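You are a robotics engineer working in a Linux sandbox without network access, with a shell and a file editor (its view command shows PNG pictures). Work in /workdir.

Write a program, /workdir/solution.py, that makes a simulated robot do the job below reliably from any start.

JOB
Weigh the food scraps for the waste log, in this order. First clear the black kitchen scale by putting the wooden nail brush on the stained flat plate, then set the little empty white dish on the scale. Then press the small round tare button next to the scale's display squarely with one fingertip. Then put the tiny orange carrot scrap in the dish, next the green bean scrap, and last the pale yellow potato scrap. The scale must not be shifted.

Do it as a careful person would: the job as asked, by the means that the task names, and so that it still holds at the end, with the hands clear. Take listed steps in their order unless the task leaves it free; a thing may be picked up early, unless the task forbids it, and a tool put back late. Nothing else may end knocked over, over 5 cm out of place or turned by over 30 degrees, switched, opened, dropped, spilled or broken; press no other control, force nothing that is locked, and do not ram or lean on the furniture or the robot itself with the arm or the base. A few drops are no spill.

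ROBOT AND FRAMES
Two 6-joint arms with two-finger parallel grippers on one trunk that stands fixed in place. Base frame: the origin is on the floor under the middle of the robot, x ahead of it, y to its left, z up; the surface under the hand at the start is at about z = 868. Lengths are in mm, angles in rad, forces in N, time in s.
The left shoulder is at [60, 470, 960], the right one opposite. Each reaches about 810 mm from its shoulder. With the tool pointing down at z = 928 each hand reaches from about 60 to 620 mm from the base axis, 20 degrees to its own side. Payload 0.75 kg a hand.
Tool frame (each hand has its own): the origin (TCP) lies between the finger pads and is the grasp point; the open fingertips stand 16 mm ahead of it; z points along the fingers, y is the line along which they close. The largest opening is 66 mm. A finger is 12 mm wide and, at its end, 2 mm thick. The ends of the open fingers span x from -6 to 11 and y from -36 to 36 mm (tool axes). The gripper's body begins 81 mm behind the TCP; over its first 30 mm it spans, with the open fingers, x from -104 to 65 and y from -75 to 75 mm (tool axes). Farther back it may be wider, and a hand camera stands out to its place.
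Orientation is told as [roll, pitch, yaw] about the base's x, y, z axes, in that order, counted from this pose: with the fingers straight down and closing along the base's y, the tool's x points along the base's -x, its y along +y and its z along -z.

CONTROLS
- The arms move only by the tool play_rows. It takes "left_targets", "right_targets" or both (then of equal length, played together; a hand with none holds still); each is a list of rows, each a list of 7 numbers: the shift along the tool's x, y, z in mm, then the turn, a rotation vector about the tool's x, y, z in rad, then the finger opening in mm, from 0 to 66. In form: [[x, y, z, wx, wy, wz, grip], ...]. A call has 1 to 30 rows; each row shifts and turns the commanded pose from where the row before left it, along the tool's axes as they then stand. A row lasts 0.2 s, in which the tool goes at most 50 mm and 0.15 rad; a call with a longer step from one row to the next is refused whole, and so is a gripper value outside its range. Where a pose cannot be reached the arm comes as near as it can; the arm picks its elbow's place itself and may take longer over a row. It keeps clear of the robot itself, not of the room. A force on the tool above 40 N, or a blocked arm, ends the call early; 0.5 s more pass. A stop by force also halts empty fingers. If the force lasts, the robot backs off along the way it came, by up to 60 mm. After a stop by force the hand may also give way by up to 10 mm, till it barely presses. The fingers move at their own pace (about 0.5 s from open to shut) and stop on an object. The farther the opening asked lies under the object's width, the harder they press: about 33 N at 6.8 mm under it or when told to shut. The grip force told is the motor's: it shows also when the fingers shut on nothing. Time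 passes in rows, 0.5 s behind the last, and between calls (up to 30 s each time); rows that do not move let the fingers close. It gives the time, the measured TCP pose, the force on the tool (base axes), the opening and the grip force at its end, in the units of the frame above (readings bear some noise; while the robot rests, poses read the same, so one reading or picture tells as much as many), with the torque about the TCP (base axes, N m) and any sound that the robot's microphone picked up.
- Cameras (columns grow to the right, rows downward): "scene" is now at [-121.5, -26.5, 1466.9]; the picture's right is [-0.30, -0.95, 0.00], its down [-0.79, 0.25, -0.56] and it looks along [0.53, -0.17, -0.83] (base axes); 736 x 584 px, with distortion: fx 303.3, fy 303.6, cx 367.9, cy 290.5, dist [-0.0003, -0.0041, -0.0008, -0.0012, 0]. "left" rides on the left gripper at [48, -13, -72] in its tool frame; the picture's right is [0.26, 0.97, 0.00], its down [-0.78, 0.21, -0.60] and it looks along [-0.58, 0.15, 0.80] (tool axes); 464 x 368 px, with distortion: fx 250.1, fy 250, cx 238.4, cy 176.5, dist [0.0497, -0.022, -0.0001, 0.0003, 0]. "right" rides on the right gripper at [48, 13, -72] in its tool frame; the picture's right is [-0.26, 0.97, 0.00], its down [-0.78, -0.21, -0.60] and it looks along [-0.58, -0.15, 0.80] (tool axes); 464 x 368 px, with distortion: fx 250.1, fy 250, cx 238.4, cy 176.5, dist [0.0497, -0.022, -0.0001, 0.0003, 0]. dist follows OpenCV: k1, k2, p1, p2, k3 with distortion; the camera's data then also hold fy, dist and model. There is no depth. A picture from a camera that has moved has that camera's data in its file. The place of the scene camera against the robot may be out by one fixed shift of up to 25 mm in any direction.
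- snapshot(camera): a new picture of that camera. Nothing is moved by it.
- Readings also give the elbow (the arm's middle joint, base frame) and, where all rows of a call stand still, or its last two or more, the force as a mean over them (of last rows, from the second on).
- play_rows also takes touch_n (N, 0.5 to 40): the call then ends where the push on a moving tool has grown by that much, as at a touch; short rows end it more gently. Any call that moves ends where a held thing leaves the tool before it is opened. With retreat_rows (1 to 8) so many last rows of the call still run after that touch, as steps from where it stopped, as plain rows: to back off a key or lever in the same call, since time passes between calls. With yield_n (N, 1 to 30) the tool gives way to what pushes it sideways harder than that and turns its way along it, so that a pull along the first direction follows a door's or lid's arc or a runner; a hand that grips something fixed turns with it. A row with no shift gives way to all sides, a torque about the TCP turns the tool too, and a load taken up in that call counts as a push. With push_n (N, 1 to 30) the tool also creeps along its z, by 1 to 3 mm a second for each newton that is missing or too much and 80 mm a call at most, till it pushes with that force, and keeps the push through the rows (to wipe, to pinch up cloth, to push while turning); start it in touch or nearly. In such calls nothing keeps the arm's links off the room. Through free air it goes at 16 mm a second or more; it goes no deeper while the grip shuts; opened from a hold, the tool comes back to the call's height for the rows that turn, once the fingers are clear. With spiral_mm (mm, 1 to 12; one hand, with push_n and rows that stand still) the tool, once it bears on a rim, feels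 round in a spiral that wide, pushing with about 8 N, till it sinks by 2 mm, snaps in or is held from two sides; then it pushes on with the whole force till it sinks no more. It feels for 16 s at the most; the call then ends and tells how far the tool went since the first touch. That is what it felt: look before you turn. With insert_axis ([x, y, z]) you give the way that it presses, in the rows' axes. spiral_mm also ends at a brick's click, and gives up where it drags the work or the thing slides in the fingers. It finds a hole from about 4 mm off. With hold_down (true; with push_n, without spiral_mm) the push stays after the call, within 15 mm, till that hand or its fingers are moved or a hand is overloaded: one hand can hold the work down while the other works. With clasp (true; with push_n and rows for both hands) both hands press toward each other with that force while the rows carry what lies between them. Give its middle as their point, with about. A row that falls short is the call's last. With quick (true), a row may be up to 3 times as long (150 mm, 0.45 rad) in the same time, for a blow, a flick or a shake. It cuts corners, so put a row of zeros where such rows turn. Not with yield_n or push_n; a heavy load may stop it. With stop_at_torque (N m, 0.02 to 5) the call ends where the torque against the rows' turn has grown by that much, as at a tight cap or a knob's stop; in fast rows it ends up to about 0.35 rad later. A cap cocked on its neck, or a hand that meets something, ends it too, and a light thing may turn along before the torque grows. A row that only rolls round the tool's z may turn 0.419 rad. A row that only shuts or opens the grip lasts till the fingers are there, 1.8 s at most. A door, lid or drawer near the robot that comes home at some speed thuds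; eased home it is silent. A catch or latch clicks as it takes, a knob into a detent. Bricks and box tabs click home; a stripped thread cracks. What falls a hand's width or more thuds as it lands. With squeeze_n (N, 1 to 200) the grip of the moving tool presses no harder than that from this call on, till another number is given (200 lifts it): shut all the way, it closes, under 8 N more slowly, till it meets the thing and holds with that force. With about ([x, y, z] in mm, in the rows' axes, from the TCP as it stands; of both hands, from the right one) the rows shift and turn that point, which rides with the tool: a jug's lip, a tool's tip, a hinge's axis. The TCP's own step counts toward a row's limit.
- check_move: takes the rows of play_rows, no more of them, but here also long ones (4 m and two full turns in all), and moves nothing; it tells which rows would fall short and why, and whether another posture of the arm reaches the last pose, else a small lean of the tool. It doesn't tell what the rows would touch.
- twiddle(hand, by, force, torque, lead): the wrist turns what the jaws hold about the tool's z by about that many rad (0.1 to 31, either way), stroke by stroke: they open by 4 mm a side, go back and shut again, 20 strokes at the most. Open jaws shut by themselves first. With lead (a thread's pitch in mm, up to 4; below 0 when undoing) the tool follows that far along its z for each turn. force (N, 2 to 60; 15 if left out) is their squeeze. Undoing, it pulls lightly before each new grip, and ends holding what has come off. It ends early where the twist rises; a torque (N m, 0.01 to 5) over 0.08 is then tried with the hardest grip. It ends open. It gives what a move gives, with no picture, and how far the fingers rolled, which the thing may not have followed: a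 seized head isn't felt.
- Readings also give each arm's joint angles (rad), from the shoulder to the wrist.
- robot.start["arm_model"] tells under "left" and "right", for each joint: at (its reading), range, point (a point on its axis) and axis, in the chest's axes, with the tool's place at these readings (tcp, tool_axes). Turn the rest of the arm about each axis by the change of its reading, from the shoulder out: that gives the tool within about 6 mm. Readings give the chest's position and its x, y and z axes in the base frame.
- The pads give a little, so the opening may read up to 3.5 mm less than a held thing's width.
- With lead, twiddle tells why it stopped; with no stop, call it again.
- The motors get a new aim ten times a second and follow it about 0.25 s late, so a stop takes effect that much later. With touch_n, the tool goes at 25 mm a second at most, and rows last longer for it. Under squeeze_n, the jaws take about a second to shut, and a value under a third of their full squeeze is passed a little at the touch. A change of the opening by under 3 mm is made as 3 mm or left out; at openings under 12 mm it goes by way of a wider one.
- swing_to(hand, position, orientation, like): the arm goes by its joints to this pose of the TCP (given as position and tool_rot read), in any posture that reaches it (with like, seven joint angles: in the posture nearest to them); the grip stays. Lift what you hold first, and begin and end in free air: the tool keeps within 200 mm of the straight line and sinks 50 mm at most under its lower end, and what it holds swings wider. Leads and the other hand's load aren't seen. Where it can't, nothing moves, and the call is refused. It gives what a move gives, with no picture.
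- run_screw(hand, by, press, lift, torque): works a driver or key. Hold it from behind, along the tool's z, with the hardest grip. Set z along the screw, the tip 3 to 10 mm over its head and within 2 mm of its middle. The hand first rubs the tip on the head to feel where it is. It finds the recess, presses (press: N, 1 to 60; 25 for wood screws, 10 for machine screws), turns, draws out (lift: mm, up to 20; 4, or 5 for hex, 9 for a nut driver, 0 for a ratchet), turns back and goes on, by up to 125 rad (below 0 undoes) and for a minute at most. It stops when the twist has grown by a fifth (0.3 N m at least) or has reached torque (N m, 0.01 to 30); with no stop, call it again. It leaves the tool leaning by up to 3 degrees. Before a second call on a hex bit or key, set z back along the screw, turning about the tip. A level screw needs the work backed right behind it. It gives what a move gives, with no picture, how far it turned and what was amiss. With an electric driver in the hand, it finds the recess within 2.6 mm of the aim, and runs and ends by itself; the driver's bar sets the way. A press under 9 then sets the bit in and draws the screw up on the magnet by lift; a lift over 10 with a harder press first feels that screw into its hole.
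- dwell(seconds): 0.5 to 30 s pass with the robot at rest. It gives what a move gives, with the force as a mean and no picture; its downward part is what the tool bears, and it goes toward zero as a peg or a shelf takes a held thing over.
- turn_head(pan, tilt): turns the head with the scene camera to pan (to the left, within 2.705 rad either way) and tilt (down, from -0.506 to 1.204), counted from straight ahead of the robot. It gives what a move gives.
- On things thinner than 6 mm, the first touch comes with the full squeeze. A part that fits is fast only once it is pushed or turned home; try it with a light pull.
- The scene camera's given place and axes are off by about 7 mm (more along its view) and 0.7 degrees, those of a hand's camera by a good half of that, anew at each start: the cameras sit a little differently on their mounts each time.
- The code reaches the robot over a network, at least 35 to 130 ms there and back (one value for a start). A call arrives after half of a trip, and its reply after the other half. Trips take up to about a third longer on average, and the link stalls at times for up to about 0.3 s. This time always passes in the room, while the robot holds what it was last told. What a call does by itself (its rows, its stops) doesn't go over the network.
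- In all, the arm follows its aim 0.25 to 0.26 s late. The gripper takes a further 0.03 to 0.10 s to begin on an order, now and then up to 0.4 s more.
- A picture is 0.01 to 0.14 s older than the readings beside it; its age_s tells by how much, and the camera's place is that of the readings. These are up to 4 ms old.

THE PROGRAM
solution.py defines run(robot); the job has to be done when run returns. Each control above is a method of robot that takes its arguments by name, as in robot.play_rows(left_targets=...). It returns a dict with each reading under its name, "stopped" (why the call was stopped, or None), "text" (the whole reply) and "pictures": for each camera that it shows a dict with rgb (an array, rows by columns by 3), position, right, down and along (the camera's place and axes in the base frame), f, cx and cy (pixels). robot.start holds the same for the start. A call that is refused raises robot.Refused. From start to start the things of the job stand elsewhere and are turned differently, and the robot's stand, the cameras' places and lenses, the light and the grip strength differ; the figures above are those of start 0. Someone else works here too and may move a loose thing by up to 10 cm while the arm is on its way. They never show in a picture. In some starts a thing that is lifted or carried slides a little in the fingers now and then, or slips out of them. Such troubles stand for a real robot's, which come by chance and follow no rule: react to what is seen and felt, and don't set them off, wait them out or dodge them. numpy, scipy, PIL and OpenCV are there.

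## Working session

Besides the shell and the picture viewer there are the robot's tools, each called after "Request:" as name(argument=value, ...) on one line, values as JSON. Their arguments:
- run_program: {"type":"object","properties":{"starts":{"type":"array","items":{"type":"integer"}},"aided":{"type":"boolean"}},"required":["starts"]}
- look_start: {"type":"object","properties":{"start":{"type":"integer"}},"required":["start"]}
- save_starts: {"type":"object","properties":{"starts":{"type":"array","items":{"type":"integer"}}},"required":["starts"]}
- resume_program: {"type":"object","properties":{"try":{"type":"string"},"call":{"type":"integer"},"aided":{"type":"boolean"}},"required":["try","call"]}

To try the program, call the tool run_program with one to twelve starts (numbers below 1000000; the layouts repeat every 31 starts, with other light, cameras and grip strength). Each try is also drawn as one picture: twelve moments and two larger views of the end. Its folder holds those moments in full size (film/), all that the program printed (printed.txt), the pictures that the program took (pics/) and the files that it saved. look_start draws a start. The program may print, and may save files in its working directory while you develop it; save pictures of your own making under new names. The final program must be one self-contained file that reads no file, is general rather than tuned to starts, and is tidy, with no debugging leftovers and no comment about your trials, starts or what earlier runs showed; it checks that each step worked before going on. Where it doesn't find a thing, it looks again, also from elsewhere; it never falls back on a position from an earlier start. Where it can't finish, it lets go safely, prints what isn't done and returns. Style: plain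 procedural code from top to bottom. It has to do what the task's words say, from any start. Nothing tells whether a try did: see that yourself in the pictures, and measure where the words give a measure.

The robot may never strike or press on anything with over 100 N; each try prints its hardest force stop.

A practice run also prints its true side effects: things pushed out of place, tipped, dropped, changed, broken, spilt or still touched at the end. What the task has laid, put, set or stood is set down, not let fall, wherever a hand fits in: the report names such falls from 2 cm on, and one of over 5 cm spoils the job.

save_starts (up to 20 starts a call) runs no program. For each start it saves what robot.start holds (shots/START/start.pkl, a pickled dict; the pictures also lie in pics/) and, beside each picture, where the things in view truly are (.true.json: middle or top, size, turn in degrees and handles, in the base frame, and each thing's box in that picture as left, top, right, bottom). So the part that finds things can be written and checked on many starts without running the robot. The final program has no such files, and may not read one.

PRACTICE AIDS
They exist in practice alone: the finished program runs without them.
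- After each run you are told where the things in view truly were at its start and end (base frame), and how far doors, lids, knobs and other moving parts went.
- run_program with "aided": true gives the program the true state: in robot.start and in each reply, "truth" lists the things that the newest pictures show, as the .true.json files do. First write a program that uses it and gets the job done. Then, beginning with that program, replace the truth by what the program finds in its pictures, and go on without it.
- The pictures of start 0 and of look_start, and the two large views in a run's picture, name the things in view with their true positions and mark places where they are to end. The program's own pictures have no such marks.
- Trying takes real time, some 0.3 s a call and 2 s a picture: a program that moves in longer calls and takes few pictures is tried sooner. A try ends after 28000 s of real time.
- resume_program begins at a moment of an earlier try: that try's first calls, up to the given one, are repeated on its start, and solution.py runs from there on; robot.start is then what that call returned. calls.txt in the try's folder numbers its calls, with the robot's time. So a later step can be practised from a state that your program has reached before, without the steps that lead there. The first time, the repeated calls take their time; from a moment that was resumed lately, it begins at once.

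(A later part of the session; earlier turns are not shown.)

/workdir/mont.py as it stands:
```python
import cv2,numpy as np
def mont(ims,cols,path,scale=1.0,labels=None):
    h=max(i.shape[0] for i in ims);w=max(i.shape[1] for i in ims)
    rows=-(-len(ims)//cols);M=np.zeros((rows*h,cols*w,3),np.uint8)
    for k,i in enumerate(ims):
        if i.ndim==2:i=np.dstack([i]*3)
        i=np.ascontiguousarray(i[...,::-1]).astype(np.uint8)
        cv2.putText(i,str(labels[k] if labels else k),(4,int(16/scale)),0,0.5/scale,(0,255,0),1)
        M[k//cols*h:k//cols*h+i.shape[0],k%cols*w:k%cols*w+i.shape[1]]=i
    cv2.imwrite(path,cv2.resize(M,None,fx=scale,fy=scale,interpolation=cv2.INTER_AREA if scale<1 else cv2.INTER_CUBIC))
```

```bash
cd /workdir && cat src/d_job.py
```

```text
# ---------------------------------------------------------------- the map of the counter

def on_scale(job, offset):
    return job.scale.place + spin(offset, job.scale.yaw)


def foot_at(job, place):
    """The height of what a thing at this place would rest on."""
    if job.dish is not None and distance(place, job.dish.place) < DISH_RADIUS - 3:
        return job.dish.foot + DISH_FLOOR
    if (np.abs(spin(place - job.scale.place, -job.scale.yaw)) < [SCALE_LENGTH / 2, SCALE_WIDTH / 2]).all():
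        return SCALE_TOP
    if job.plate is not None and distance(place, job.plate.place) < PLATE_RADIUS:
        return COUNTER_Z + PLATE_FLOOR
    return COUNTER_Z


def scene_view(job):
    picture = job.robot.snapshot(camera="scene")["pictures"]["scene"]
    view = corrected(make_view(picture, *camera_pose(picture)), np.zeros(3), job.scene_shift)
    keep(view, 'scene')  #DBG
    return view


def map_scale(job):
    """Finds the scale, whose known size also corrects the scene camera's height."""
    for pan, tilt in ((0.0, 0.9), (0.3, 0.8), (-0.3, 0.8), (0.0, 1.1)):
        job.robot.turn_head(pan=pan, tilt=tilt)
        job.scale = find_outline(scene_view(job), SCALE, COUNTER_Z, WORK_MIDDLE, WORK_SPAN,
                                 np.radians(np.arange(-60, 61, 3)), height_doubt=20.0)
        if job.scale is not None:
            job.scene_shift = job.scale.rise * UP
            log('scale', job.scale.place, np.degrees(job.scale.yaw), job.scale.rise, job.scale.quality)  #DBG
            anchor(job)  #DBG
            return
    raise Trouble("the scale was not found")


def look_from(arm, place, height, back, yaw=None):
    """Brings the hand's camera over the counter so that it sees the place ahead of the fingertips."""
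    yaw = 0.5 * outward(arm, place) if yaw is None else yaw
    axes = tool_axes(yaw)
    travel(arm, within_reach(arm, at_height(place[:2] - back * heading(yaw), COUNTER_Z + height), axes), axes)
    return hand_view(arm)


def calibrate_camera(job, arm):
    """Finds how the hand's camera sits on its mount, from the fingers against the bright counter."""
    side = np.sign(arm.shoulder[1])
    best = 0.0
    for ahead, aside, height in ((30, 230, 130), (90, 200, 110), (0, 290, 110), (120, 270, 150)):
        place = job.scale.place + [ahead, side * aside]
        travel(arm, within_reach(arm, at_height(place, COUNTER_Z + height), tool_axes(0.0)), tool_axes(0.0))
        picture = arm.robot.snapshot(camera=arm.hand)["pictures"][arm.hand]
        view, quality = fit_mount(make_view(picture, *arm.told_mount), arm.width)
        log('mount', arm.hand, quality, view.position - arm.told_mount[0], np.degrees(turn_vector(view.axes @ arm.told_mount[1].T)))  #DBG
        if quality > best:
            best, arm.mount = quality, (view.position, view.axes)
        if best > 0.85:
            break
    if best < 0.5:
        raise Trouble(f"the {arm.hand} camera does not show its fingers clearly")


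def adopt(arm, fit, shift=(0.0, 0.0)):
    """Takes over the lean and height that an outline's fit has shown for this arm."""
    arm.lean = arm.lean + turn(-outward(arm, tool_pose(arm)[0]) * UP) @ fit.lean
    arm.shift = arm.shift + [shift[0], shift[1], fit.rise]
    log('adopt', arm.hand, 'q %.2f share %.2f' % (fit.quality, fit.share), 'lean', np.degrees(arm.lean), 'shift', arm.shift, 'vs truth', arm.shift + TRUE['offset'], 'dyaw', np.degrees(fit.yaw))  #DBG


def register(job, arm):
    """Ties the arm to the map by a look at the scale."""
    for height, back, turned in ((190, 75, 0.0), (160, 60, 0.5), (210, 100, -0.5), (170, 40, 1.0)):
        yaw = outward(arm, job.scale.place)
        view = look_from(arm, job.scale.place, height, back, (0.5 + turned) * yaw)
        fit = find_outline(view, SCALE, COUNTER_Z, job.scale.place, 70,
                           job.scale.yaw + np.radians(np.arange(-8, 9, 2)), 0.06, 10.0)
        if fit is not None and fit.share > 0.4:
            adopt(arm, fit, job.scale.place - fit.place)
            return
    raise Trouble(f"the {arm.hand} camera does not find the scale")


def search(job, find, what):
    """Looks for a thing with the scene camera, then with the arms out of the way, then with the hands."""
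    found = find(scene_view(job))
    if found is None:
        for arm in job.arms:
            park(arm)
        found = find(scene_view(job))
    if found is not None:
        return found
    for aside in (-220, 220, 0, -400, 400):
        for ahead in (30, 170):
            place = job.scale.place + [ahead, aside]
            arm = min(job.arms, key=lambda arm: distance(arm.shoulder, place))
            make_room(job, arm)
            found = find(look_from(arm, place, 210, 70))
            if found is not None:
                return found
    raise Trouble(f"the {what} was not found")


def make_room(job, arm):
    for other in job.arms:
        if other is not arm:
            park(other)


def spot_plate(job, view):
    return find_outline(view, PLATE, COUNTER_Z, WORK_MIDDLE, WORK_SPAN, lean_doubt=0.004)


def spot_dish(job, view):
    dish = find_outline(view, DISH, COUNTER_Z, WORK_MIDDLE, WORK_SPAN, lean_doubt=0.004)
    if dish is not None and (np.abs(spin(dish.place - job.scale.place, -job.scale.yaw))
                             < [SCALE_LENGTH / 2, SCALE_WIDTH / 2]).all():
        return find_outline(view, DISH, SCALE_TOP, dish.place, 40, lean_doubt=0.004)
    return dish


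def spot_brush(job, view, middle=WORK_MIDDLE, span=WORK_SPAN):
    return find_brush(view, lambda place: foot_at(job, place), middle, span)


def spot_scraps(job, view, middle=WORK_MIDDLE, span=WORK_SPAN):
    """The scraps in a view, leaving out the plate with its stains."""
    return [scrap for scrap in find_scraps(view, lambda place: foot_at(job, place), middle, span)
            if distance(scrap.place, job.plate.place) > PLATE_RADIUS]


def spot_scrap(job, view, kind, middle=WORK_MIDDLE, span=WORK_SPAN):
    return next((scrap for scrap in spot_scraps(job, view, middle, span) if scrap.kind == kind), None)


# ---------------------------------------------------------------- room for the hand

def hand_points(opening):
    """Points on the fingers, the camera and the underside of the gripper's body, in tool axes."""
    points = []
    for back in np.arange(0, 81, 8.0):
        taper = min(back, 55)
        inner, outer = 0.1 * taper, 2.5 + 0.5 * taper
        front, rear = 9 + (0.2 * back if back < 36 else 19), -2 - 0.36 * taper
        for side in (-1, 1):
            points += [[x, side * (opening / 2 + y), TIP[2] - back]
                       for x in (rear, (rear + front) / 2, front) for y in (inner, (inner + outer) / 2, outer)]
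    points += [[x, y, -62] for x in (36, 65) for y in (-25, 0, 25)]
    points += [[x, y, -81] for x in (-40, 0, 40) for y in np.linspace(-75, 75, 7)]
    points += [[x, y, -90] for x in (-104, -70) for y in (-25, 0, 25)]
    return np.array(points)


def clearance(job, position, axes, opening, posts=(), scale=True):
    """The gap between the hand at a pose and the scale, the timer and posts (place, radius, top)."""
    points = position + hand_points(opening) @ axes.T
    posts = list(posts) + ([] if job.timer is None else [(job.timer, TIMER_RADIUS, COUNTER_Z + TIMER_HEIGHT)])
    beside = [(distance(points, place) - radius, top) for place, radius, top in posts]
    if scale:
        local = np.abs(spin(points[:, :2] - job.scale.place, -job.scale.yaw)) - [SCALE_LENGTH / 2, SCALE_WIDTH / 2]
        beside.append((local.max(axis=1), SCALE_TOP))
    return min((np.maximum(gap, points[:, 2] - top).min() for gap, top in beside), default=100.0)


# ---------------------------------------------------------------- the brush goes on the plate

def brush_grip(brush, yaw, slant, off_middle):
    """The tool's pose on the brush's back, slanted along its length so as to reach the far plate."""
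    place = brush.place - off_middle * heading(yaw)
    return at_height(place, brush.foot + BRUSH_HEIGHT - 3), tool_axes(yaw, slant * heading(yaw))


def brush_on_plate(arm, plate, short):
    yaw = outward(arm, plate.place)
    return SimpleNamespace(place=plate.place - short * heading(yaw), yaw=yaw, foot=COUNTER_Z + PLATE_FLOOR)


def plan_brush(job, brush):
    """The arm and the least slant with which both the brush and the plate are in reach."""
    for slant, off_middle, short in ([(angle, 4, 0) for angle in np.radians([15, 20, 25, 30, 35])]
                                     + [(np.radians(40), 8 + 2 * k, 3 * k) for k in range(6)]
                                     + [(np.radians(44), 20, 15 + 5 * k) for k in range(5)]):
        plans = []
        for arm in job.arms:
            way = outward(arm, brush.place)
            yaw = way + wrap(brush.yaw - way, np.pi)
            goal = brush_on_plate(arm, job.plate, short)
            poses = brush_grip(brush, yaw, slant, off_middle), brush_grip(goal, goal.yaw, slant, off_middle)
            spare = min(spare_reach(arm, position + 30 * UP, axes) for position, axes in poses)
            plans.append(SimpleNamespace(arm=arm, yaw=yaw, slant=slant, off_middle=off_middle, spare=spare))
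        plan = max(plans, key=lambda plan: plan.spare)
        if plan.spare > 0:
            return plan
    raise Trouble("the brush or the plate is out of reach")


def holds_brush(arm):
    return BRUSH_WIDTH - 8 < arm.width < BRUSH_WIDTH + 6


def take_brush(job, plan, brush):
    arm = plan.arm
    set_jaws(arm, OPEN)
    position, axes = brush_grip(brush, plan.yaw, plan.slant, plan.off_middle)
    travel(arm, position - 85 * axes[:, 2], axes)
    for back in (45, 0):
        seen = spot_brush(job, hand_view(arm), brush.place, 60)
        log('brush seen', seen and (err('nail brush', seen.place), np.degrees(seen.yaw), seen.miss))  #DBG
        if seen is None or distance(seen.place, brush.place) > 30 or abs(wrap(seen.yaw - plan.yaw, np.pi)) > 0.35:
            return False
        brush = seen
        position, axes = brush_grip(brush, plan.yaw + wrap(brush.yaw - plan.yaw, np.pi), plan.slant, plan.off_middle)
        if not move(arm, position - back * axes[:, 2], axes, 15.0, within=2.5):
            return False
    hand_view(arm)  #DBG
    set_jaws(arm, 0.0, 25.0)
    log('brush grip', arm.width)  #DBG
    plan.grip_height = tool_pose(arm)[0][2] - brush.foot
    return holds_brush(arm)


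def put_brush(job, plan):
    arm = plan.arm
    carry_z = SCALE_TOP + 24 + plan.grip_height
    if not (rise(arm, carry_z, 12.0) and holds_brush(arm)):
        return
    hand_view(arm); scene_view(job)  #DBG
    goal = brush_on_plate(arm, job.plate, 0)
    position, axes = brush_grip(goal, goal.yaw, plan.slant, plan.off_middle)
    position = within_reach(arm, at_height(position, carry_z), axes)
    if not (move(arm, position, axes, 20.0, within=4.0) and holds_brush(arm)):
        return
    hand_view(arm); scene_view(job)  #DBG
    rest_z = goal.foot + plan.grip_height
    if move(arm, at_height(position, rest_z + 14), axes, 8.0):
        if feel_down(arm, rest_z - 14, 2.0):
            ease_off(arm)
    hand_view(arm)  #DBG


def let_go(arm, opening, back=60.0):
    """Opens the jaws and draws the fingers straight back."""
    set_jaws(arm, opening)
    position, axes = tool_pose(arm)
    move(arm, position - back * axes[:, 2] + 5 * UP, axes, 15.0)


def clear_scale(job):
    for _ in range(7):
        job.plate = search(job, lambda view: spot_plate(job, view), "plate")
        brush = search(job, lambda view: spot_brush(job, view), "brush")
        log('plate', err('used plate', job.plate.place), 'brush', err('nail brush', brush.place))  #DBG
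        if distance(brush.place, job.plate.place) < 45:
            return
        plan = plan_brush(job, brush)
        log('brush plan', plan.arm.hand, np.degrees([plan.yaw, plan.slant]), plan.off_middle, plan.spare)  #DBG
        make_room(job, plan.arm)
        if take_brush(job, plan, brush):
            put_brush(job, plan)
        let_go(plan.arm, OPEN)
        park(plan.arm)
    raise Trouble("the brush does not stay on the plate")


# ---------------------------------------------------------------- the dish goes on the scale

DISH_WALL_SLANT = np.radians(31)
DISH_JAWS = 34.0


def dish_grip(place, foot, way, hand_side):
    """The tool's pose astride the dish's wall, pointing down the wall and along the direction way."""
    axes = tool_axes(way + hand_side * np.pi / 2, DISH_WALL_SLANT * heading(way))
    rim = at_height(place - (DISH_RADIUS - 1.5) * heading(way), foot + DISH_HEIGHT)
    return rim - axes @ [TIP[0], 0, 0], axes


def plan_dish(job, dish):
    """The arm, and the side of the rim, with the most reach and room to spare."""
    pan = on_scale(job, PAN_PLACE)
    plans = []
    for arm in job.arms:
        side = np.sign(arm.shoulder[1])
        position, axes = dish_grip(pan, SCALE_TOP, outward(arm, pan), side)
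        spare = spare_reach(arm, position + 20 * UP, axes)
        for swing in np.radians([0, 20, -20, 40, -40, 60, -60]):
            way = outward(arm, dish.place) + swing
            position, axes = dish_grip(dish.place, dish.foot, way, side)
            room = clearance(job, position, axes, DISH_JAWS, [(job.plate.place, PLATE_RADIUS, COUNTER_Z + PLATE_HEIGHT)])
            reach = min(spare, spare_reach(arm, position + 45 * UP, axes))
            plans.append(SimpleNamespace(arm=arm, way=way, side=side, reach=reach,
                                         merit=min(reach, 30) + 3 * min(room, 12) - 5 * abs(swing) + 0.02 * reach))
    plan = max(plans, key=lambda plan: plan.merit)
    if plan.reach < -20:
        raise Trouble("the dish or the scale is out of reach")
    return plan


def holds_dish(arm):
    return 0.7 < arm.width < 14


def take_dish(job, plan, dish):
    arm = plan.arm
    set_jaws(arm, DISH_JAWS)
    position, axes = dish_grip(dish.place, dish.foot, plan.way, plan.side)
    travel(arm, position - 110 * axes[:, 2] + 25 * axes[:, 0], axes)
    for back, lean_doubt, height_doubt, share in ((40, 0.03, 6.0, 0.3), (0, 0.008, 1.5, 0.17)):
        seen = find_outline(hand_view(arm), DISH, dish.foot, dish.place, 50, (0.0,), lean_doubt, height_doubt, share)
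        log('dish seen', seen and (err('tablet dish', seen.place), seen.share))  #DBG
        if seen is None or distance(seen.place, dish.place) > 30:
            return False
        dish = seen
        adopt(arm, dish)
        position, axes = dish_grip(dish.place, dish.foot, plan.way, plan.side)
        if not move(arm, position - back * axes[:, 2], axes, 12.0, within=1.5):
            return False
    hand_view(arm)  #DBG
    set_jaws(arm, 0.0, 200.0)
    log('dish grip', arm.width)  #DBG
    position, axes = tool_pose(arm)
    plan.hold = (position - at_height(dish.place, dish.foot), axes)
    return holds_dish(arm)


def dish_hold(plan):
    """Looks at the held dish and notes the tool's pose against it, as it would be with the dish level."""
    position, axes = tool_pose(plan.arm)
    swing = turn(wrap(yaw_and_slant(axes)[0] - yaw_and_slant(plan.hold[1])[0]) * UP)
    middle = position - swing @ plan.hold[0]
    view = corrected(hand_view(plan.arm), turn_vector(swing @ plan.hold[1] @ axes.T), np.zeros(3))
    seen = find_outline(view, DISH, middle[2], middle[:2], 20, lean_doubt=0.12, height_doubt=4.0, share=0.12)
    log('dish held', seen and (seen.place - middle[:2], np.degrees(seen.lean), seen.rise, seen.share, seen.quality), plan.arm.width, TRUE['now'].get('tablet dish'))  #DBG
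    if seen is not None:
        plan.hold = (seen.view.pivot - at_height(seen.place, seen.foot), turn(seen.lean) @ swing @ plan.hold[1])
    return seen is not None


def dish_pose(plan, place, foot):
    """The tool's pose that has the held dish level at this place and height."""
    swing = turn(wrap(outward(plan.arm, place) - bearing(-plan.hold[0])) * UP)
    return at_height(place, foot) + swing @ plan.hold[0], swing @ plan.hold[1]


def put_dish(job, plan):
    arm = plan.arm
    pan = on_scale(job, PAN_PLACE)
    if not (rise(arm, SCALE_TOP + 22 + plan.hold[0][2], 10.0) and holds_dish(arm)):
        return
    dish_hold(plan)
    if not (move(arm, *dish_pose(plan, pan, SCALE_TOP + 22), 18.0, within=3.0) and holds_dish(arm)):
        return
    dish_hold(plan)
    scene_view(job)  #DBG
    if move(arm, *dish_pose(plan, pan, SCALE_TOP + 10), 8.0):
        if feel_down(arm, SCALE_TOP + plan.hold[0][2] - 8):
            ease_off(arm)
    dish_hold(plan)  #DBG


def set_dish(job):
    for _ in range(7):
        job.dish = search(job, lambda view: spot_dish(job, view), "dish")
        log('dish', err('tablet dish', job.dish.place), job.dish.foot)  #DBG
        if distance(job.dish.place, on_scale(job, PAN_PLACE)) < 22:
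            return
        plan = plan_dish(job, job.dish)
        log('dish plan', plan.arm.hand, np.degrees(plan.way), plan.reach)  #DBG
        make_room(job, plan.arm)
        if take_dish(job, plan, job.dish):
            put_dish(job, plan)
        let_go(plan.arm, 22.0, 50.0)
        park(plan.arm)
    raise Trouble("the dish does not stay on the scale")
```

```bash
cd /workdir && cat src/e_rest.py; cat show.py tv.py
```

```text
# ---------------------------------------------------------------- the tare button

def fingertip_pose(place, yaw, height):
    """The upright tool's pose that has its left fingertip, the jaws open, so far over the button."""
    axes = tool_axes(yaw)
    return at_height(place, BUTTON_TOP + height) - axes @ (TIP + [0, OPEN / 2 + 1, 0]), axes


def reads_zero(job, arm):
    """Whether the display shows a single digit, as against the dish's three; None if it is not legible."""
    middle = on_scale(job, DISPLAY_PLACE)
    for height, back, turned in ((85, 5, 0.0), (110, 25, 0.5), (110, -15, -0.5), (130, 0, 1.0)):
        width = text_width(look_from(arm, middle, height, back, job.scale.yaw + turned), middle, job.scale.yaw)
        log('text', width)  #DBG
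        if width is not None:
            return width < 0.58 * DISPLAY_SIZE[1]
    return None


def press_button(job, arm, yaw, firmness):
    """Steers one fingertip over the button by sight, then presses it straight down."""
    place = on_scale(job, BUTTON_PLACE)
    travel(arm, *fingertip_pose(place, yaw, 60))
    for height in (22, 9):
        place = find_button(hand_view(arm), place, job.scale.yaw)
        log('button', place is not None and err('kitchen scale tare button', place))  #DBG
        if place is None or not move(arm, *fingertip_pose(place, yaw, height), 12.0, within=1.2):
            return False
    hand_view(arm)  #DBG
    met = feel_down(arm, fingertip_pose(place, yaw, -12)[0][2])
    if met:
        play(arm, [(arm.aim[0] - firmness * UP, arm.aim[1])] * 2)
    log('pressed', tool_pose(arm)[0] - fingertip_pose(place, yaw, 0)[0], arm.push)  #DBG
    hand_view(arm); log('button now', TRUE['now'].get('kitchen scale tare button', {}).get('now'))  #DBG
    move(arm, *fingertip_pose(place, yaw, 45), 10.0)
    return met


def tare(job):
    button = on_scale(job, BUTTON_PLACE)
    arm = min(job.arms, key=lambda arm: distance(arm.shoulder, button))
    make_room(job, arm)
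    set_jaws(arm, OPEN)
    firmness = 2.0
    for turned in (0.0, -0.4, 0.3, -0.8, 0.0, -0.4):
        if press_button(job, arm, job.scale.yaw + turned, firmness):
            if reads_zero(job, arm):
                return
            firmness += 2.5
        else:
            register(job, arm)
    raise Trouble("the display does not show zero")


# ---------------------------------------------------------------- the scraps go in the dish

SCRAP_JAWS, SCRAP_SQUEEZE = 28.0, 4.0


def pinch_pose(place, z, yaw, slant):
    """The tool's pose that has a scrap at this place between the very tips, their lowest point at z."""
    axes = tool_axes(yaw, slant * heading(yaw))
    position = at_height(place - (axes @ (TIP + [7 * slant, 0, 0]))[:2], z)
    return position - (TIP_ENDS @ axes[2]).min() * UP, axes


def scrap_posts(scraps):
    return [(scrap.place, SCRAP_RADIUS, scrap.foot + 3 * SCRAP_MIDDLE) for scrap in scraps]


def crockery_posts(job):
    return [(job.dish.place, DISH_RADIUS, job.dish.foot + DISH_HEIGHT),
            (job.plate.place, PLATE_RADIUS, COUNTER_Z + PLATE_HEIGHT)]


def plan_pinch(job, arm, scrap, others):
    """The best way for this arm to pinch the scrap: across it, upright, in reach and clear of the rest."""
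    posts = crockery_posts(job) + scrap_posts(others)
    plans = []
    for roll in np.radians(np.arange(-120, 121, 15)):
        yaw = outward(arm, scrap.place) + roll
        askew = abs(wrap(yaw - scrap.yaw, np.pi))
        for slant in np.radians([0, 10, 20, 28, 35, 42, -10, -20]):
            position, axes = pinch_pose(scrap.place, scrap.foot, yaw, slant)
            reach = spare_reach(arm, position + 45 * UP, axes)
            room = clearance(job, position, axes, SCRAP_JAWS, posts, scale=scrap.foot < SCALE_TOP)
            merit = (min(reach, 0) * 5 + min(reach, 40) * 0.1 + min(room, 4) * 6 + min(room, 12)
                     - 6 * askew ** 2 - 22 * abs(slant) - 1.5 * abs(roll))
            plans.append(SimpleNamespace(yaw=yaw, slant=slant, reach=reach, room=room, merit=merit))
    return max(plans, key=lambda plan: plan.merit)


def plan_release(job, arm, inside):
    """The best free spot in the dish for this arm, and the tool's yaw and slant there."""
    floor = job.dish.foot + DISH_FLOOR
    wall = [(job.dish.place + (DISH_RADIUS - 8) * heading(angle), 8.0, job.dish.foot + DISH_HEIGHT)
            for angle in np.linspace(0, 2 * np.pi, 28, endpoint=False)]
    yaw = outward(arm, job.dish.place)
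    plans = []
    for offset in ([16, 0], [-9, 17], [-9, -17], [0, 0], [-18, 0], [10, 22], [10, -22]):
        place = job.dish.place + spin(offset, yaw)
        apart = min((distance(place, scrap.place) for scrap in inside), default=30.0)
        for slant in np.radians([0, 10, 20, 28, 35, 40, 45]):
            position, axes = pinch_pose(place, floor + 2, yaw, slant)
            reach = spare_reach(arm, position + 35 * UP, axes)
            room = clearance(job, position, axes, SCRAP_JAWS, wall, scale=False)
            merit = (min(reach, 0) * 5 + min(reach, 40) * 0.1 + min(room, 4) * 6 + min(room, 10)
                     + min(apart, 28) - 10 * slant + 0.02 * np.linalg.norm(offset))
            plans.append(SimpleNamespace(place=place, yaw=yaw, slant=slant, reach=reach, room=room, merit=merit))
    return max(plans, key=lambda plan: plan.merit)


def in_dish(job, scrap):
    return distance(scrap.place, job.dish.place) < DISH_RADIUS - 8


def plan_scrap(job, scrap, scraps):
    others = [other for other in scraps if distance(other.place, scrap.place) > 5]
    inside = [other for other in others if in_dish(job, other)]
    plans = [SimpleNamespace(arm=arm, kind=scrap.kind, pinch=plan_pinch(job, arm, scrap, others),
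                             release=plan_release(job, arm, inside)) for arm in job.arms]
    plan = max(plans, key=lambda plan: plan.pinch.merit + plan.release.merit)
    if min(plan.pinch.reach, plan.release.reach) < -25:
        raise Trouble(f"the {scrap.kind} scrap is out of reach")
    return plan


def holds_scrap(arm):
    return 2.5 < arm.width < 20


def tips_height(arm):
    position, axes = tool_pose(arm)
    return position[2] + (TIP_ENDS @ axes[2]).min()


def take_scrap(job, plan, scrap):
    """Closes in on the scrap by sight, feels for the top it lies on, and pinches it gently."""
    arm, yaw, slant = plan.arm, plan.pinch.yaw, plan.pinch.slant
    set_jaws(arm, SCRAP_JAWS)
    travel(arm, *pinch_pose(scrap.place, scrap.foot + 70, yaw, slant))
    for height in (22, 10, 8, 8, 8):
        seen = spot_scrap(job, hand_view(arm), plan.kind, scrap.place, 40)
        log('scrap seen', height, seen and (err(plan.kind + ' scrap', seen.place), seen.size, seen.hue, seen.strength, seen.whole))  #DBG
        if seen is None or distance(seen.place, scrap.place) > 22:
            return False
        scrap = seen
        position, axes = pinch_pose(scrap.place, scrap.foot, yaw, slant)
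        along, across = spin((position - tool_pose(arm)[0])[:2], -yaw)
        log('off', along, across, tips_height(arm) - scrap.foot)  #DBG
        if tips_height(arm) < scrap.foot + 2:
            if abs(along) < 2.2 and abs(across) < 3.5:
                set_jaws(arm, 0.0, SCRAP_SQUEEZE)
                log('pinch', arm.width); hand_view(arm)  #DBG
                return holds_scrap(arm)
            rise(arm, position[2] + 12, 8.0)
        if not move(arm, position + height * UP, axes, 12.0, within=1.2):
            return False
        if height <= 10:
            if not feel_down(arm, position[2] - 12):
                return False
            log('z fix', scrap.foot - tips_height(arm), arm.shift[2])  #DBG
            arm.shift = arm.shift + (scrap.foot - tips_height(arm)) * UP
            ease_off(arm)
    return False


def put_scrap(job, plan):
    arm, release = plan.arm, plan.release
    floor = job.dish.foot + DISH_FLOOR
    over = job.dish.foot + DISH_HEIGHT + 16
    carry = max(over, COUNTER_Z + TIMER_HEIGHT + 12)
    if not (rise(arm, tool_pose(arm)[0][2] + carry - tips_height(arm), 12.0) and holds_scrap(arm)):
        return
    hand_view(arm)  #DBG
    if not (move(arm, *pinch_pose(release.place, carry, release.yaw, release.slant), 25.0, within=4.0)
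            and holds_scrap(arm)):
        return
    hand_view(arm)  #DBG
    position, axes = pinch_pose(release.place, floor, release.yaw, release.slant)
    if move(arm, position + 8 * UP, axes, 10.0) and feel_down(arm, position[2] - 6, 2.0):
        ease_off(arm)
    log('release at', tips_height(arm) - floor)  #DBG
    hand_view(arm)  #DBG


def weigh_scrap(job, kind):
    for _ in range(2):
        job.dish = search(job, lambda view: spot_dish(job, view), "dish")
        scraps = search(job, lambda view: spot_scraps(job, view) if spot_scrap(job, view, kind) else None, kind + " scrap")
        scrap = next(scrap for scrap in scraps if scrap.kind == kind)
        log('scraps', kind, [(s.kind, err(s.kind + ' scrap', s.place), round(float(s.strength), 2)) for s in scraps])  #DBG
        if in_dish(job, scrap):
            return
        plan = plan_scrap(job, scrap, scraps)
        log('scrap plan', plan.arm.hand, np.degrees([plan.pinch.yaw, scrap.yaw, plan.pinch.slant, plan.release.slant]), 'reach', plan.pinch.reach, plan.release.reach, 'room', plan.pinch.room, plan.release.room)  #DBG
        make_room(job, plan.arm)
        if take_scrap(job, plan, scrap):
            put_scrap(job, plan)
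        set_jaws(plan.arm, 22.0)
        rise(plan.arm, SCALE_TOP + 90, 12.0)
        hand_view(plan.arm)  #DBG
        park(plan.arm)
    raise Trouble(f"the {kind} scrap does not get into the dish")


def run(robot):
    job = SimpleNamespace(robot=robot, arms=[make_arm(robot, hand) for hand in ("left", "right")],
                          scene_shift=np.zeros(3), scale=None, plate=None, dish=None, timer=None)
    for arm in job.arms:
        park(arm)
    map_scale(job)
    job.timer = find_timer(scene_view(job))
    for arm in job.arms:
        calibrate_camera(job, arm)
        register(job, arm)
        park(arm)
    clear_scale(job)
    set_dish(job)
    tare(job)
    for arm in job.arms:
        park(arm)
    for kind in ['carrot']:
        weigh_scrap(job, kind)
import sys,pickle,glob,numpy as np
from mont import mont
run=glob.glob(f'runs/*{sys.argv[1]}')[-1];K=pickle.load(open(run+'/kept.pkl','rb'))
sel=eval('list('+sys.argv[2]+')') if len(sys.argv)>2 else range(len(K));sc=float(sys.argv[3]) if len(sys.argv)>3 else .6
ims=[];lab=[]
for i in sel:
    if i>=len(K):continue
    k=K[i];im=k['rgb'].copy()
    if k['cam']=='scene': im=im[70:438,136:600]
    else:
        import cv2
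        e=cv2.morphologyEx(k['free'],cv2.MORPH_GRADIENT,np.ones((2,2)));im[e>0]=(0,120,255)
    ims.append(im);lab.append(f"{i} {k['fn']}")
mont(ims,max(1,min(len(ims),int(1900/464/sc))),'v/a.png',sc,lab)
import sys,pickle,glob,numpy as np,cv2
from types import SimpleNamespace
exec(''.join(open(f).read() for f in ['src/a_head.py','src/b_vision.py']))
def load(run):
    run=glob.glob(f'runs/*{run}')[-1];K=pickle.load(open(run+'/kept.pkl','rb'))
    out=[]
    for k in K:
        v=SimpleNamespace(**k);v.rgb=v.rgb.astype(np.float32);v.free=v.free.astype(np.float32);v.gray=cv2.GaussianBlur(v.rgb.mean(axis=2),(0,0),0.7);out.append(v)
    return out
```

View /workdir/start0/pics/000_scene.png

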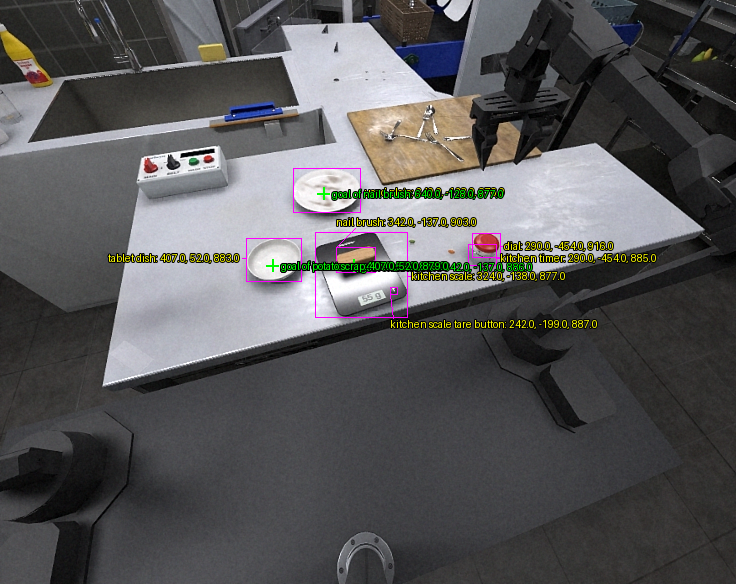

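```bash
cd /workdir && ls runs && cat runs/009_start1/log.txt | grep -v '^2' | cut -c1-260 | head -150; cat shots/0/pics/*scene*.true.json | head -c 3000
```

```text
002_start1
004_start3
005_start3
006_start1
006_start3
006_start4
006_start9
007_start3
008_start0
008_start26
008_start3
009_start1
009_start2
009_start26
009_start5
009_start7
009_start8
010_start3
010_start5
010_start8
011_start5
1 #1 4s moved left [ 260.  517. 1120.] err [ 0.3  3.2 -4.5] [-1.5  0.5  0.1] tries 1 
1 #2 8s moved right [ 260. -517. 1120.] err [ 1.  -3.1 -6. ] [1.4 1.  0.1] tries 1 
1 #4 9s pic 0 scene map_scale 
0 #4 9s scale [369.8  -9. ] 14.40 0.49 0.97 
1 #5 9s pic 1 scene run 
1 #6 14s moved left [399.8 221.  998. ] err [-0.1  1.6 -1.1] [-0.4  0.3  0. ] tries 1 
0 #7 14s mount left 0.92 [-3.2 -3.5  2.1] [ 0.4 -0.5 -0.1] 
1 #8 17s moved left [ 299.1   35.6 1058. ] err [-0.2 -0.1  2.7] [-0.2 -0.   0.1] tries 1 
1 #9 17s pic 2 left register 
0 #9 17s adopt left q 1.00 share 0.71 lean [ 3.2 -1.   0. ] shift [14.8 -2.7  1.3] vs truth [-0.9 -7.7  1.3] dyaw 15.16 
1 #10 22s moved left [ 274.8  514.3 1121.3] err [-2.2  3.3 -2.3] [-1.4  0.4  0.1] tries 1 
1 #11 26s moved right [ 399.8 -239.   998. ] err [0.7 1.1 0.5] [ 0.2 -0.1  0.1] tries 1 
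0 #12 26s mount right 1.00 [ 1.4  3.7 -2.1] [ 0.3 -0.3  0.5] 
1 #13 29s moved right [ 303.6  -44.3 1058. ] err [-1.6  1.1 -0.6] [ 0.2 -0.4 -0.1] tries 1 
1 #14 29s pic 3 right register 
0 #14 29s adopt right q 1.00 share 0.63 lean [-3.3  1.6  0. ] shift [19.8  4.8  0.1] vs truth [ 4.  -0.1  0.1] dyaw 11.62 
1 #15 34s moved right [ 279.8 -512.2 1120.1] err [ 1.9 -1.5 -4. ] [ 1.4  0.8 -0. ] tries 1 
1 #16 34s pic 4 scene search 
1 #17 34s pic 5 scene search 
0 #17 34s plate e[6.5 2.3] brush e[9.9 2. ] 
0 #17 34s brush plan right [104.6  40. ] 8 5.90 
1 #19 42s moved right [412.5 -63.7 982.1] err [-0.4 -0.7  0.6] [-0.2  0.1 -0.1] tries 1 
1 #20 42s pic 6 right take_brush 
0 #20 42s brush seen (e[11.5  9.6] 99.97 1.99) 
1 #21 44s moved right [404.7 -31.8 951.5] err [ 0.2 -1.4 -1.1] [-0.2 -0.   0.1] tries 1 
1 #22 44s pic 7 right take_brush 
0 #22 44s brush seen None 
1 #24 48s moved right [ 411.4  -71.  1001.1] err [ 2.9  0.1 -4.4] [-0.6  0.5 -0. ] tries 1 
1 #25 50s moved right [ 414.4  -70.9 1018. ] err [ 0.5 -0.3  3.6] [ 0.  -0.1  0.2] tries 1 
1 #26 56s moved right [ 279.8 -512.2 1120.1] err [-2.  -1.7 -0.9] [ 1.  -0.3 -0. ] tries 1 
1 #27 56s pic 8 scene search 
1 #28 56s pic 9 scene search 
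0 #28 56s plate e[6.7 2.3] brush e[9.9 2.2] 
0 #28 56s brush plan right [104.4  40. ] 8 5.71 
1 #30 64s moved right [412.3 -63.5 982.1] err [ 0.9 -0.1  0.8] [ 0.1 -0.3  0.1] tries 1 
1 #31 64s pic 10 right take_brush 
0 #31 64s brush seen (e[11.4  9.5] 99.87 2.01) 
1 #32 67s moved right [404.4 -31.9 951.5] err [-0.9 -0.9 -0.5] [ 0.1 -0.   0.2] tries 1 
1 #33 67s pic 11 right take_brush 
0 #33 67s brush seen None 
1 #35 71s moved right [ 410.1  -70.9 1001.4] err [ 0.7 -1.4 -4.2] [-0.6  0.6  0.2] tries 1 
1 #36 72s moved right [ 410.8  -72.3 1018. ] err [-0.3 -0.3  0.8] [-0.1 -0.1 -0. ] tries 1 
1 #37 78s moved right [ 279.8 -512.2 1120.1] err [-2.4 -1.8 -0.2] [ 1.  -0.4 -0. ] tries 1 
1 #38 78s pic 12 scene search 
1 #39 78s pic 13 scene search 
0 #39 78s plate e[7.  2.4] brush e[10.   1.9] 
0 #39 78s brush plan right [104.2  40. ] 8 5.41 
1 #41 86s moved right [412.  -63.9 982.1] err [ 0.  -1.9  1.9] [-0.1 -0.2 -0.2] tries 1 
1 #42 86s pic 14 right take_brush 
0 #42 86s brush seen (e[11.8  9.2] 99.92 1.90) 
1 #45 91s moved right [404.9 -32.2 951.5] err [-0.1 -0.7 -1. ] [-0.2 -0.   0.1] tries 3 
1 #46 91s pic 15 right take_brush 
0 #46 91s brush seen None 
1 #48 95s moved right [ 412.   -71.2 1002.1] err [ 1.7  0.4 -4.2] [-0.2  0.1 -0.1] tries 1 
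1 #49 96s moved right [ 413.8  -70.8 1018. ] err [ 0.6 -0.5 -0.1] [-0.3  0.2 -0.1] tries 1 
1 #50 102s moved right [ 279.8 -512.2 1120.1] err [-2.5 -2.1  0. ] [ 1.2 -0.3  0.1] tries 1 
1 #51 102s pic 16 scene search 
1 #52 102s pic 17 scene search 
0 #52 102s plate e[6.9 2.3] brush e[10.   2.2] 
0 #52 102s brush plan right [104.1  40. ] 8 5.57 
1 #54 110s moved right [412.  -63.6 982.1] err [1.2 0.  3.1] [ 0.  -0.5 -0.1] tries 1 
1 #55 110s pic 18 right take_brush 
0 #55 110s brush seen (e[11.5  9.6] 99.97 1.99) 
1 #56 113s moved right [404.6 -31.8 951.5] err [-0.1 -1.3  0.9] [ 0.1 -0.1  0.1] tries 1 
1 #57 113s pic 19 right take_brush 
0 #57 113s brush seen None 
1 #59 117s moved right [ 411.1  -71.1 1002.8] err [ 1.5 -1.1 -4.5] [-0.4  0.5 -0.2] tries 1 
1 #60 118s moved right [ 412.6  -72.2 1018. ] err [ 0.2 -0.5 -0.1] [ 0.  -0.1  0. ] tries 1 
1 #61 124s moved right [ 279.8 -512.2 1120.1] err [-2.7 -2.5 -0.1] [ 0.8 -0.5 -0.3] tries 1 
1 #62 124s pic 20 scene search 
1 #63 124s pic 21 scene search 
0 #63 124s plate e[6.3 2.4] brush e[10.   2.1] 
0 #63 124s brush plan right [104.2  40. ] 8 5.94 
1 #65 132s moved right [412.1 -63.6 982.1] err [1.  0.6 1.2] [ 0.2 -0.2 -0.2] tries 1 
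1 #66 132s pic 22 right take_brush 
0 #66 132s brush seen (e[11.3  9.5] 99.94 1.98) 
1 #67 135s moved right [404.5 -31.9 951.5] err [ 0.1 -1.3 -0.7] [-0.1  0.3 -0. ] tries 1 
1 #68 135s pic 23 right take_brush 
0 #68 135s brush seen None 
1 #70 139s moved right [ 411.3  -71.  1001.4] err [ 1.4  0.  -4.4] [-0.3  0.4  0.1] tries 1 
1 #71 140s moved right [ 412.8  -71.  1018. ] err [-0.4 -0.7  1.3] [0. 0. 0.] tries 1 
1 #72 146s moved right [ 279.8 -512.2 1120.1] err [-2.3 -1.1 -1.1] [ 1.3 -0.4  0.1] tries 1 
1 #73 146s pic 24 scene search 
1 #74 146s pic 25 scene search 
0 #74 146s plate e[6.8 2.3] brush e[10.   1.9] 
0 #74 146s brush plan right [104.1  40. ] 8 5.69 
1 #76 154s moved right [412.1 -63.8 982.1] err [ 0.1 -1.6  2.5] [ 0.3 -0.1 -0.3] tries 1 
1 #77 154s pic 26 right take_brush 
0 #77 154s brush seen (e[11.9  9.5] 99.92 1.97) 
1 #78 157s moved right [405.  -31.9 951.5] err [-1.7 -0.8  1.4] [ 0.1 -0.2  0.1] tries 1 
1 #79 157s pic 27 right take_brush 
0 #79 157s brush seen None 
1 #81 161s moved right [ 409.8  -70.7 1003.3] err [ 0.3  0.3 -3.7] [-0.4  0.5  0.2] tries 1 
1 #82 162s moved right [ 410.1  -70.4 1018. ] err [ 0.1 -0.5  1.6] [-0.1 -0.  -0.1] tries 1 
1 #83 168s moved right [ 279.8 -512.2 1120.1] err [-2.9 -1.7  0.2] [ 1.1 -0.5 -0.3] tries 1 
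1 #84 168s pic 28 scene search 
1 #85 168s pic 29 scene search 
0 #85 168s plate e[6.8 2.2] brush e[10.  2.] 
0 #85 168s brush plan right [104.4  40. ] 8 5.72 
1 #87 176s moved right [412.4 -63.7 982.1] err [0.4 1.2 3.5] [ 0.4 -0.3 -0.1] tries 1 
1 #88 176s pic 30 right take_brush 
0 #88 176s brush seen (e[11.2  9.1] 99.80 1.98) 
1 #89 179s moved right [404.3 -32.3 951.5] err [-1.7 -0.1  1.5] [0.  0.1 0.1] tries 1 
1 #90 179s pic 31 right take_brush 
0 #90 179s brush seen None 
1 #92 183s moved right [ 409.1  -70.5 1003.4] err [-1.2 -0.5 -3.6] [-0.4  0.3  0.1] tries 1 
1 #93 184s moved right [ 407.9  -71.  1018. ] err [ 0.6 -0.2 -1.3] [-0.  -0.   0.1] tries 1 
1 #94 190s moved right [ 279.8 -512.2 1120.1] err [-3.5 -3.2 -1.2] [ 1.  -0.4 -0.3] tries 1 
0 #94 190s CRASH Traceback (most recent call last):
  File "solution.py", line 1323, in run
    try: _run(_Proxy(robot))
         ~~~~^^^^^^^^^^^^^^^
  File "solution.py", line 1275, in run
    clear_scale(job)
    ~~~~~~~~~~~^^^^^
  File "solution.py", line 943, in clear_scale
    raise Trouble("the brush does not stay on the plate")
<run_path>.Trouble: the brush does not stay on the plate
 
{"time_s": 0.0, "things": [{"name": "nail brush", "centre": [342.0, -137.0, 903.0], "size": [95.0, 36.0, 34.0], "yaw": -86.0, "tilt": 0, "foot_top_z": [886.0, 920.0], "box": [336, 247, 375, 272]}, {"name": "used plate", "centre": [640.0, -128.0, 878.0], "size": [200.0, 197.0, 20.0], "yaw": 53.0, "tilt": 0, "foot_top_z": [868.0, 888.0], "box": [293, 168, 360, 212]}, {"name": "tablet dish", "centre": [407.0, 52.0, 883.0], "size": [130.0, 128.0, 30.0], "yaw": -166.0, "tilt": 0, "foot_top_z": [868.0, 898.0], "box": [246, 238, 301, 281]}, {"name": "kitchen scale pan", "top": [342.0, -137.0, 886.0], "size": [146.0, 140.0], "yaw": -86.0}, {"name":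 "kitchen scale tare button", "centre": [242.0, -199.0, 887.0], "handles": [[242.0, -199.0, 889.0]], "moves": "slides", "axis": [0.0, 0.0, -1.0], "now": -0.0, "shut_open": [0.0, 2.0], "box": [390, 287, 397, 294]}, {"name": "carrot scrap", "centre": [324.0, -388.0, 871.0], "size": [17.0, 11.0, 6.0], "yaw": 53.0, "tilt": 9, "foot_top_z": [867.0, 875.0]}, {"name": "bean scrap", "centre": [388.0, -303.0, 871.0], "size": [17.0, 11.0, 6.0], "yaw": 76.0, "tilt": 14, "foot_top_z": [866.0, 875.0]}, {"name": "potato scrap", "centre": [405.0, -484.0, 871.0], "size": [17.0, 11.0, 6.0], "yaw": 180.0, "tilt": 11, "foot_top_z": [866.0, 876.0]}, {"name": "kitchen scale", "centre": [324.0, -138.0, 877.0], "size": [170.0, 220.0, 18.0], "yaw": -86.0, "tilt": 0, "foot_top_z": [868.0, 886.0], "box": [315, 232, 407, 317]}, {"name": "dial", "centre": [290.0, -454.0, 916.0], "moves": "turns", "axis": [0.0, 0.0, -1.0], "pivot": [290.0, -454.0, 907.0], "now": 0.0, "shut_open": [0.0, 355.0], "box": [472, 233, 500, 257]}, {"name": "kitchen timer", "centre": [290.0, -454.0, 885.0], "size": [62.0, 62.0, 34.0], "yaw": -90.0, "tilt": 0, "foot_top_z": [868.0, 902.0], "box": [468, 244, 496, 265]}]}
```

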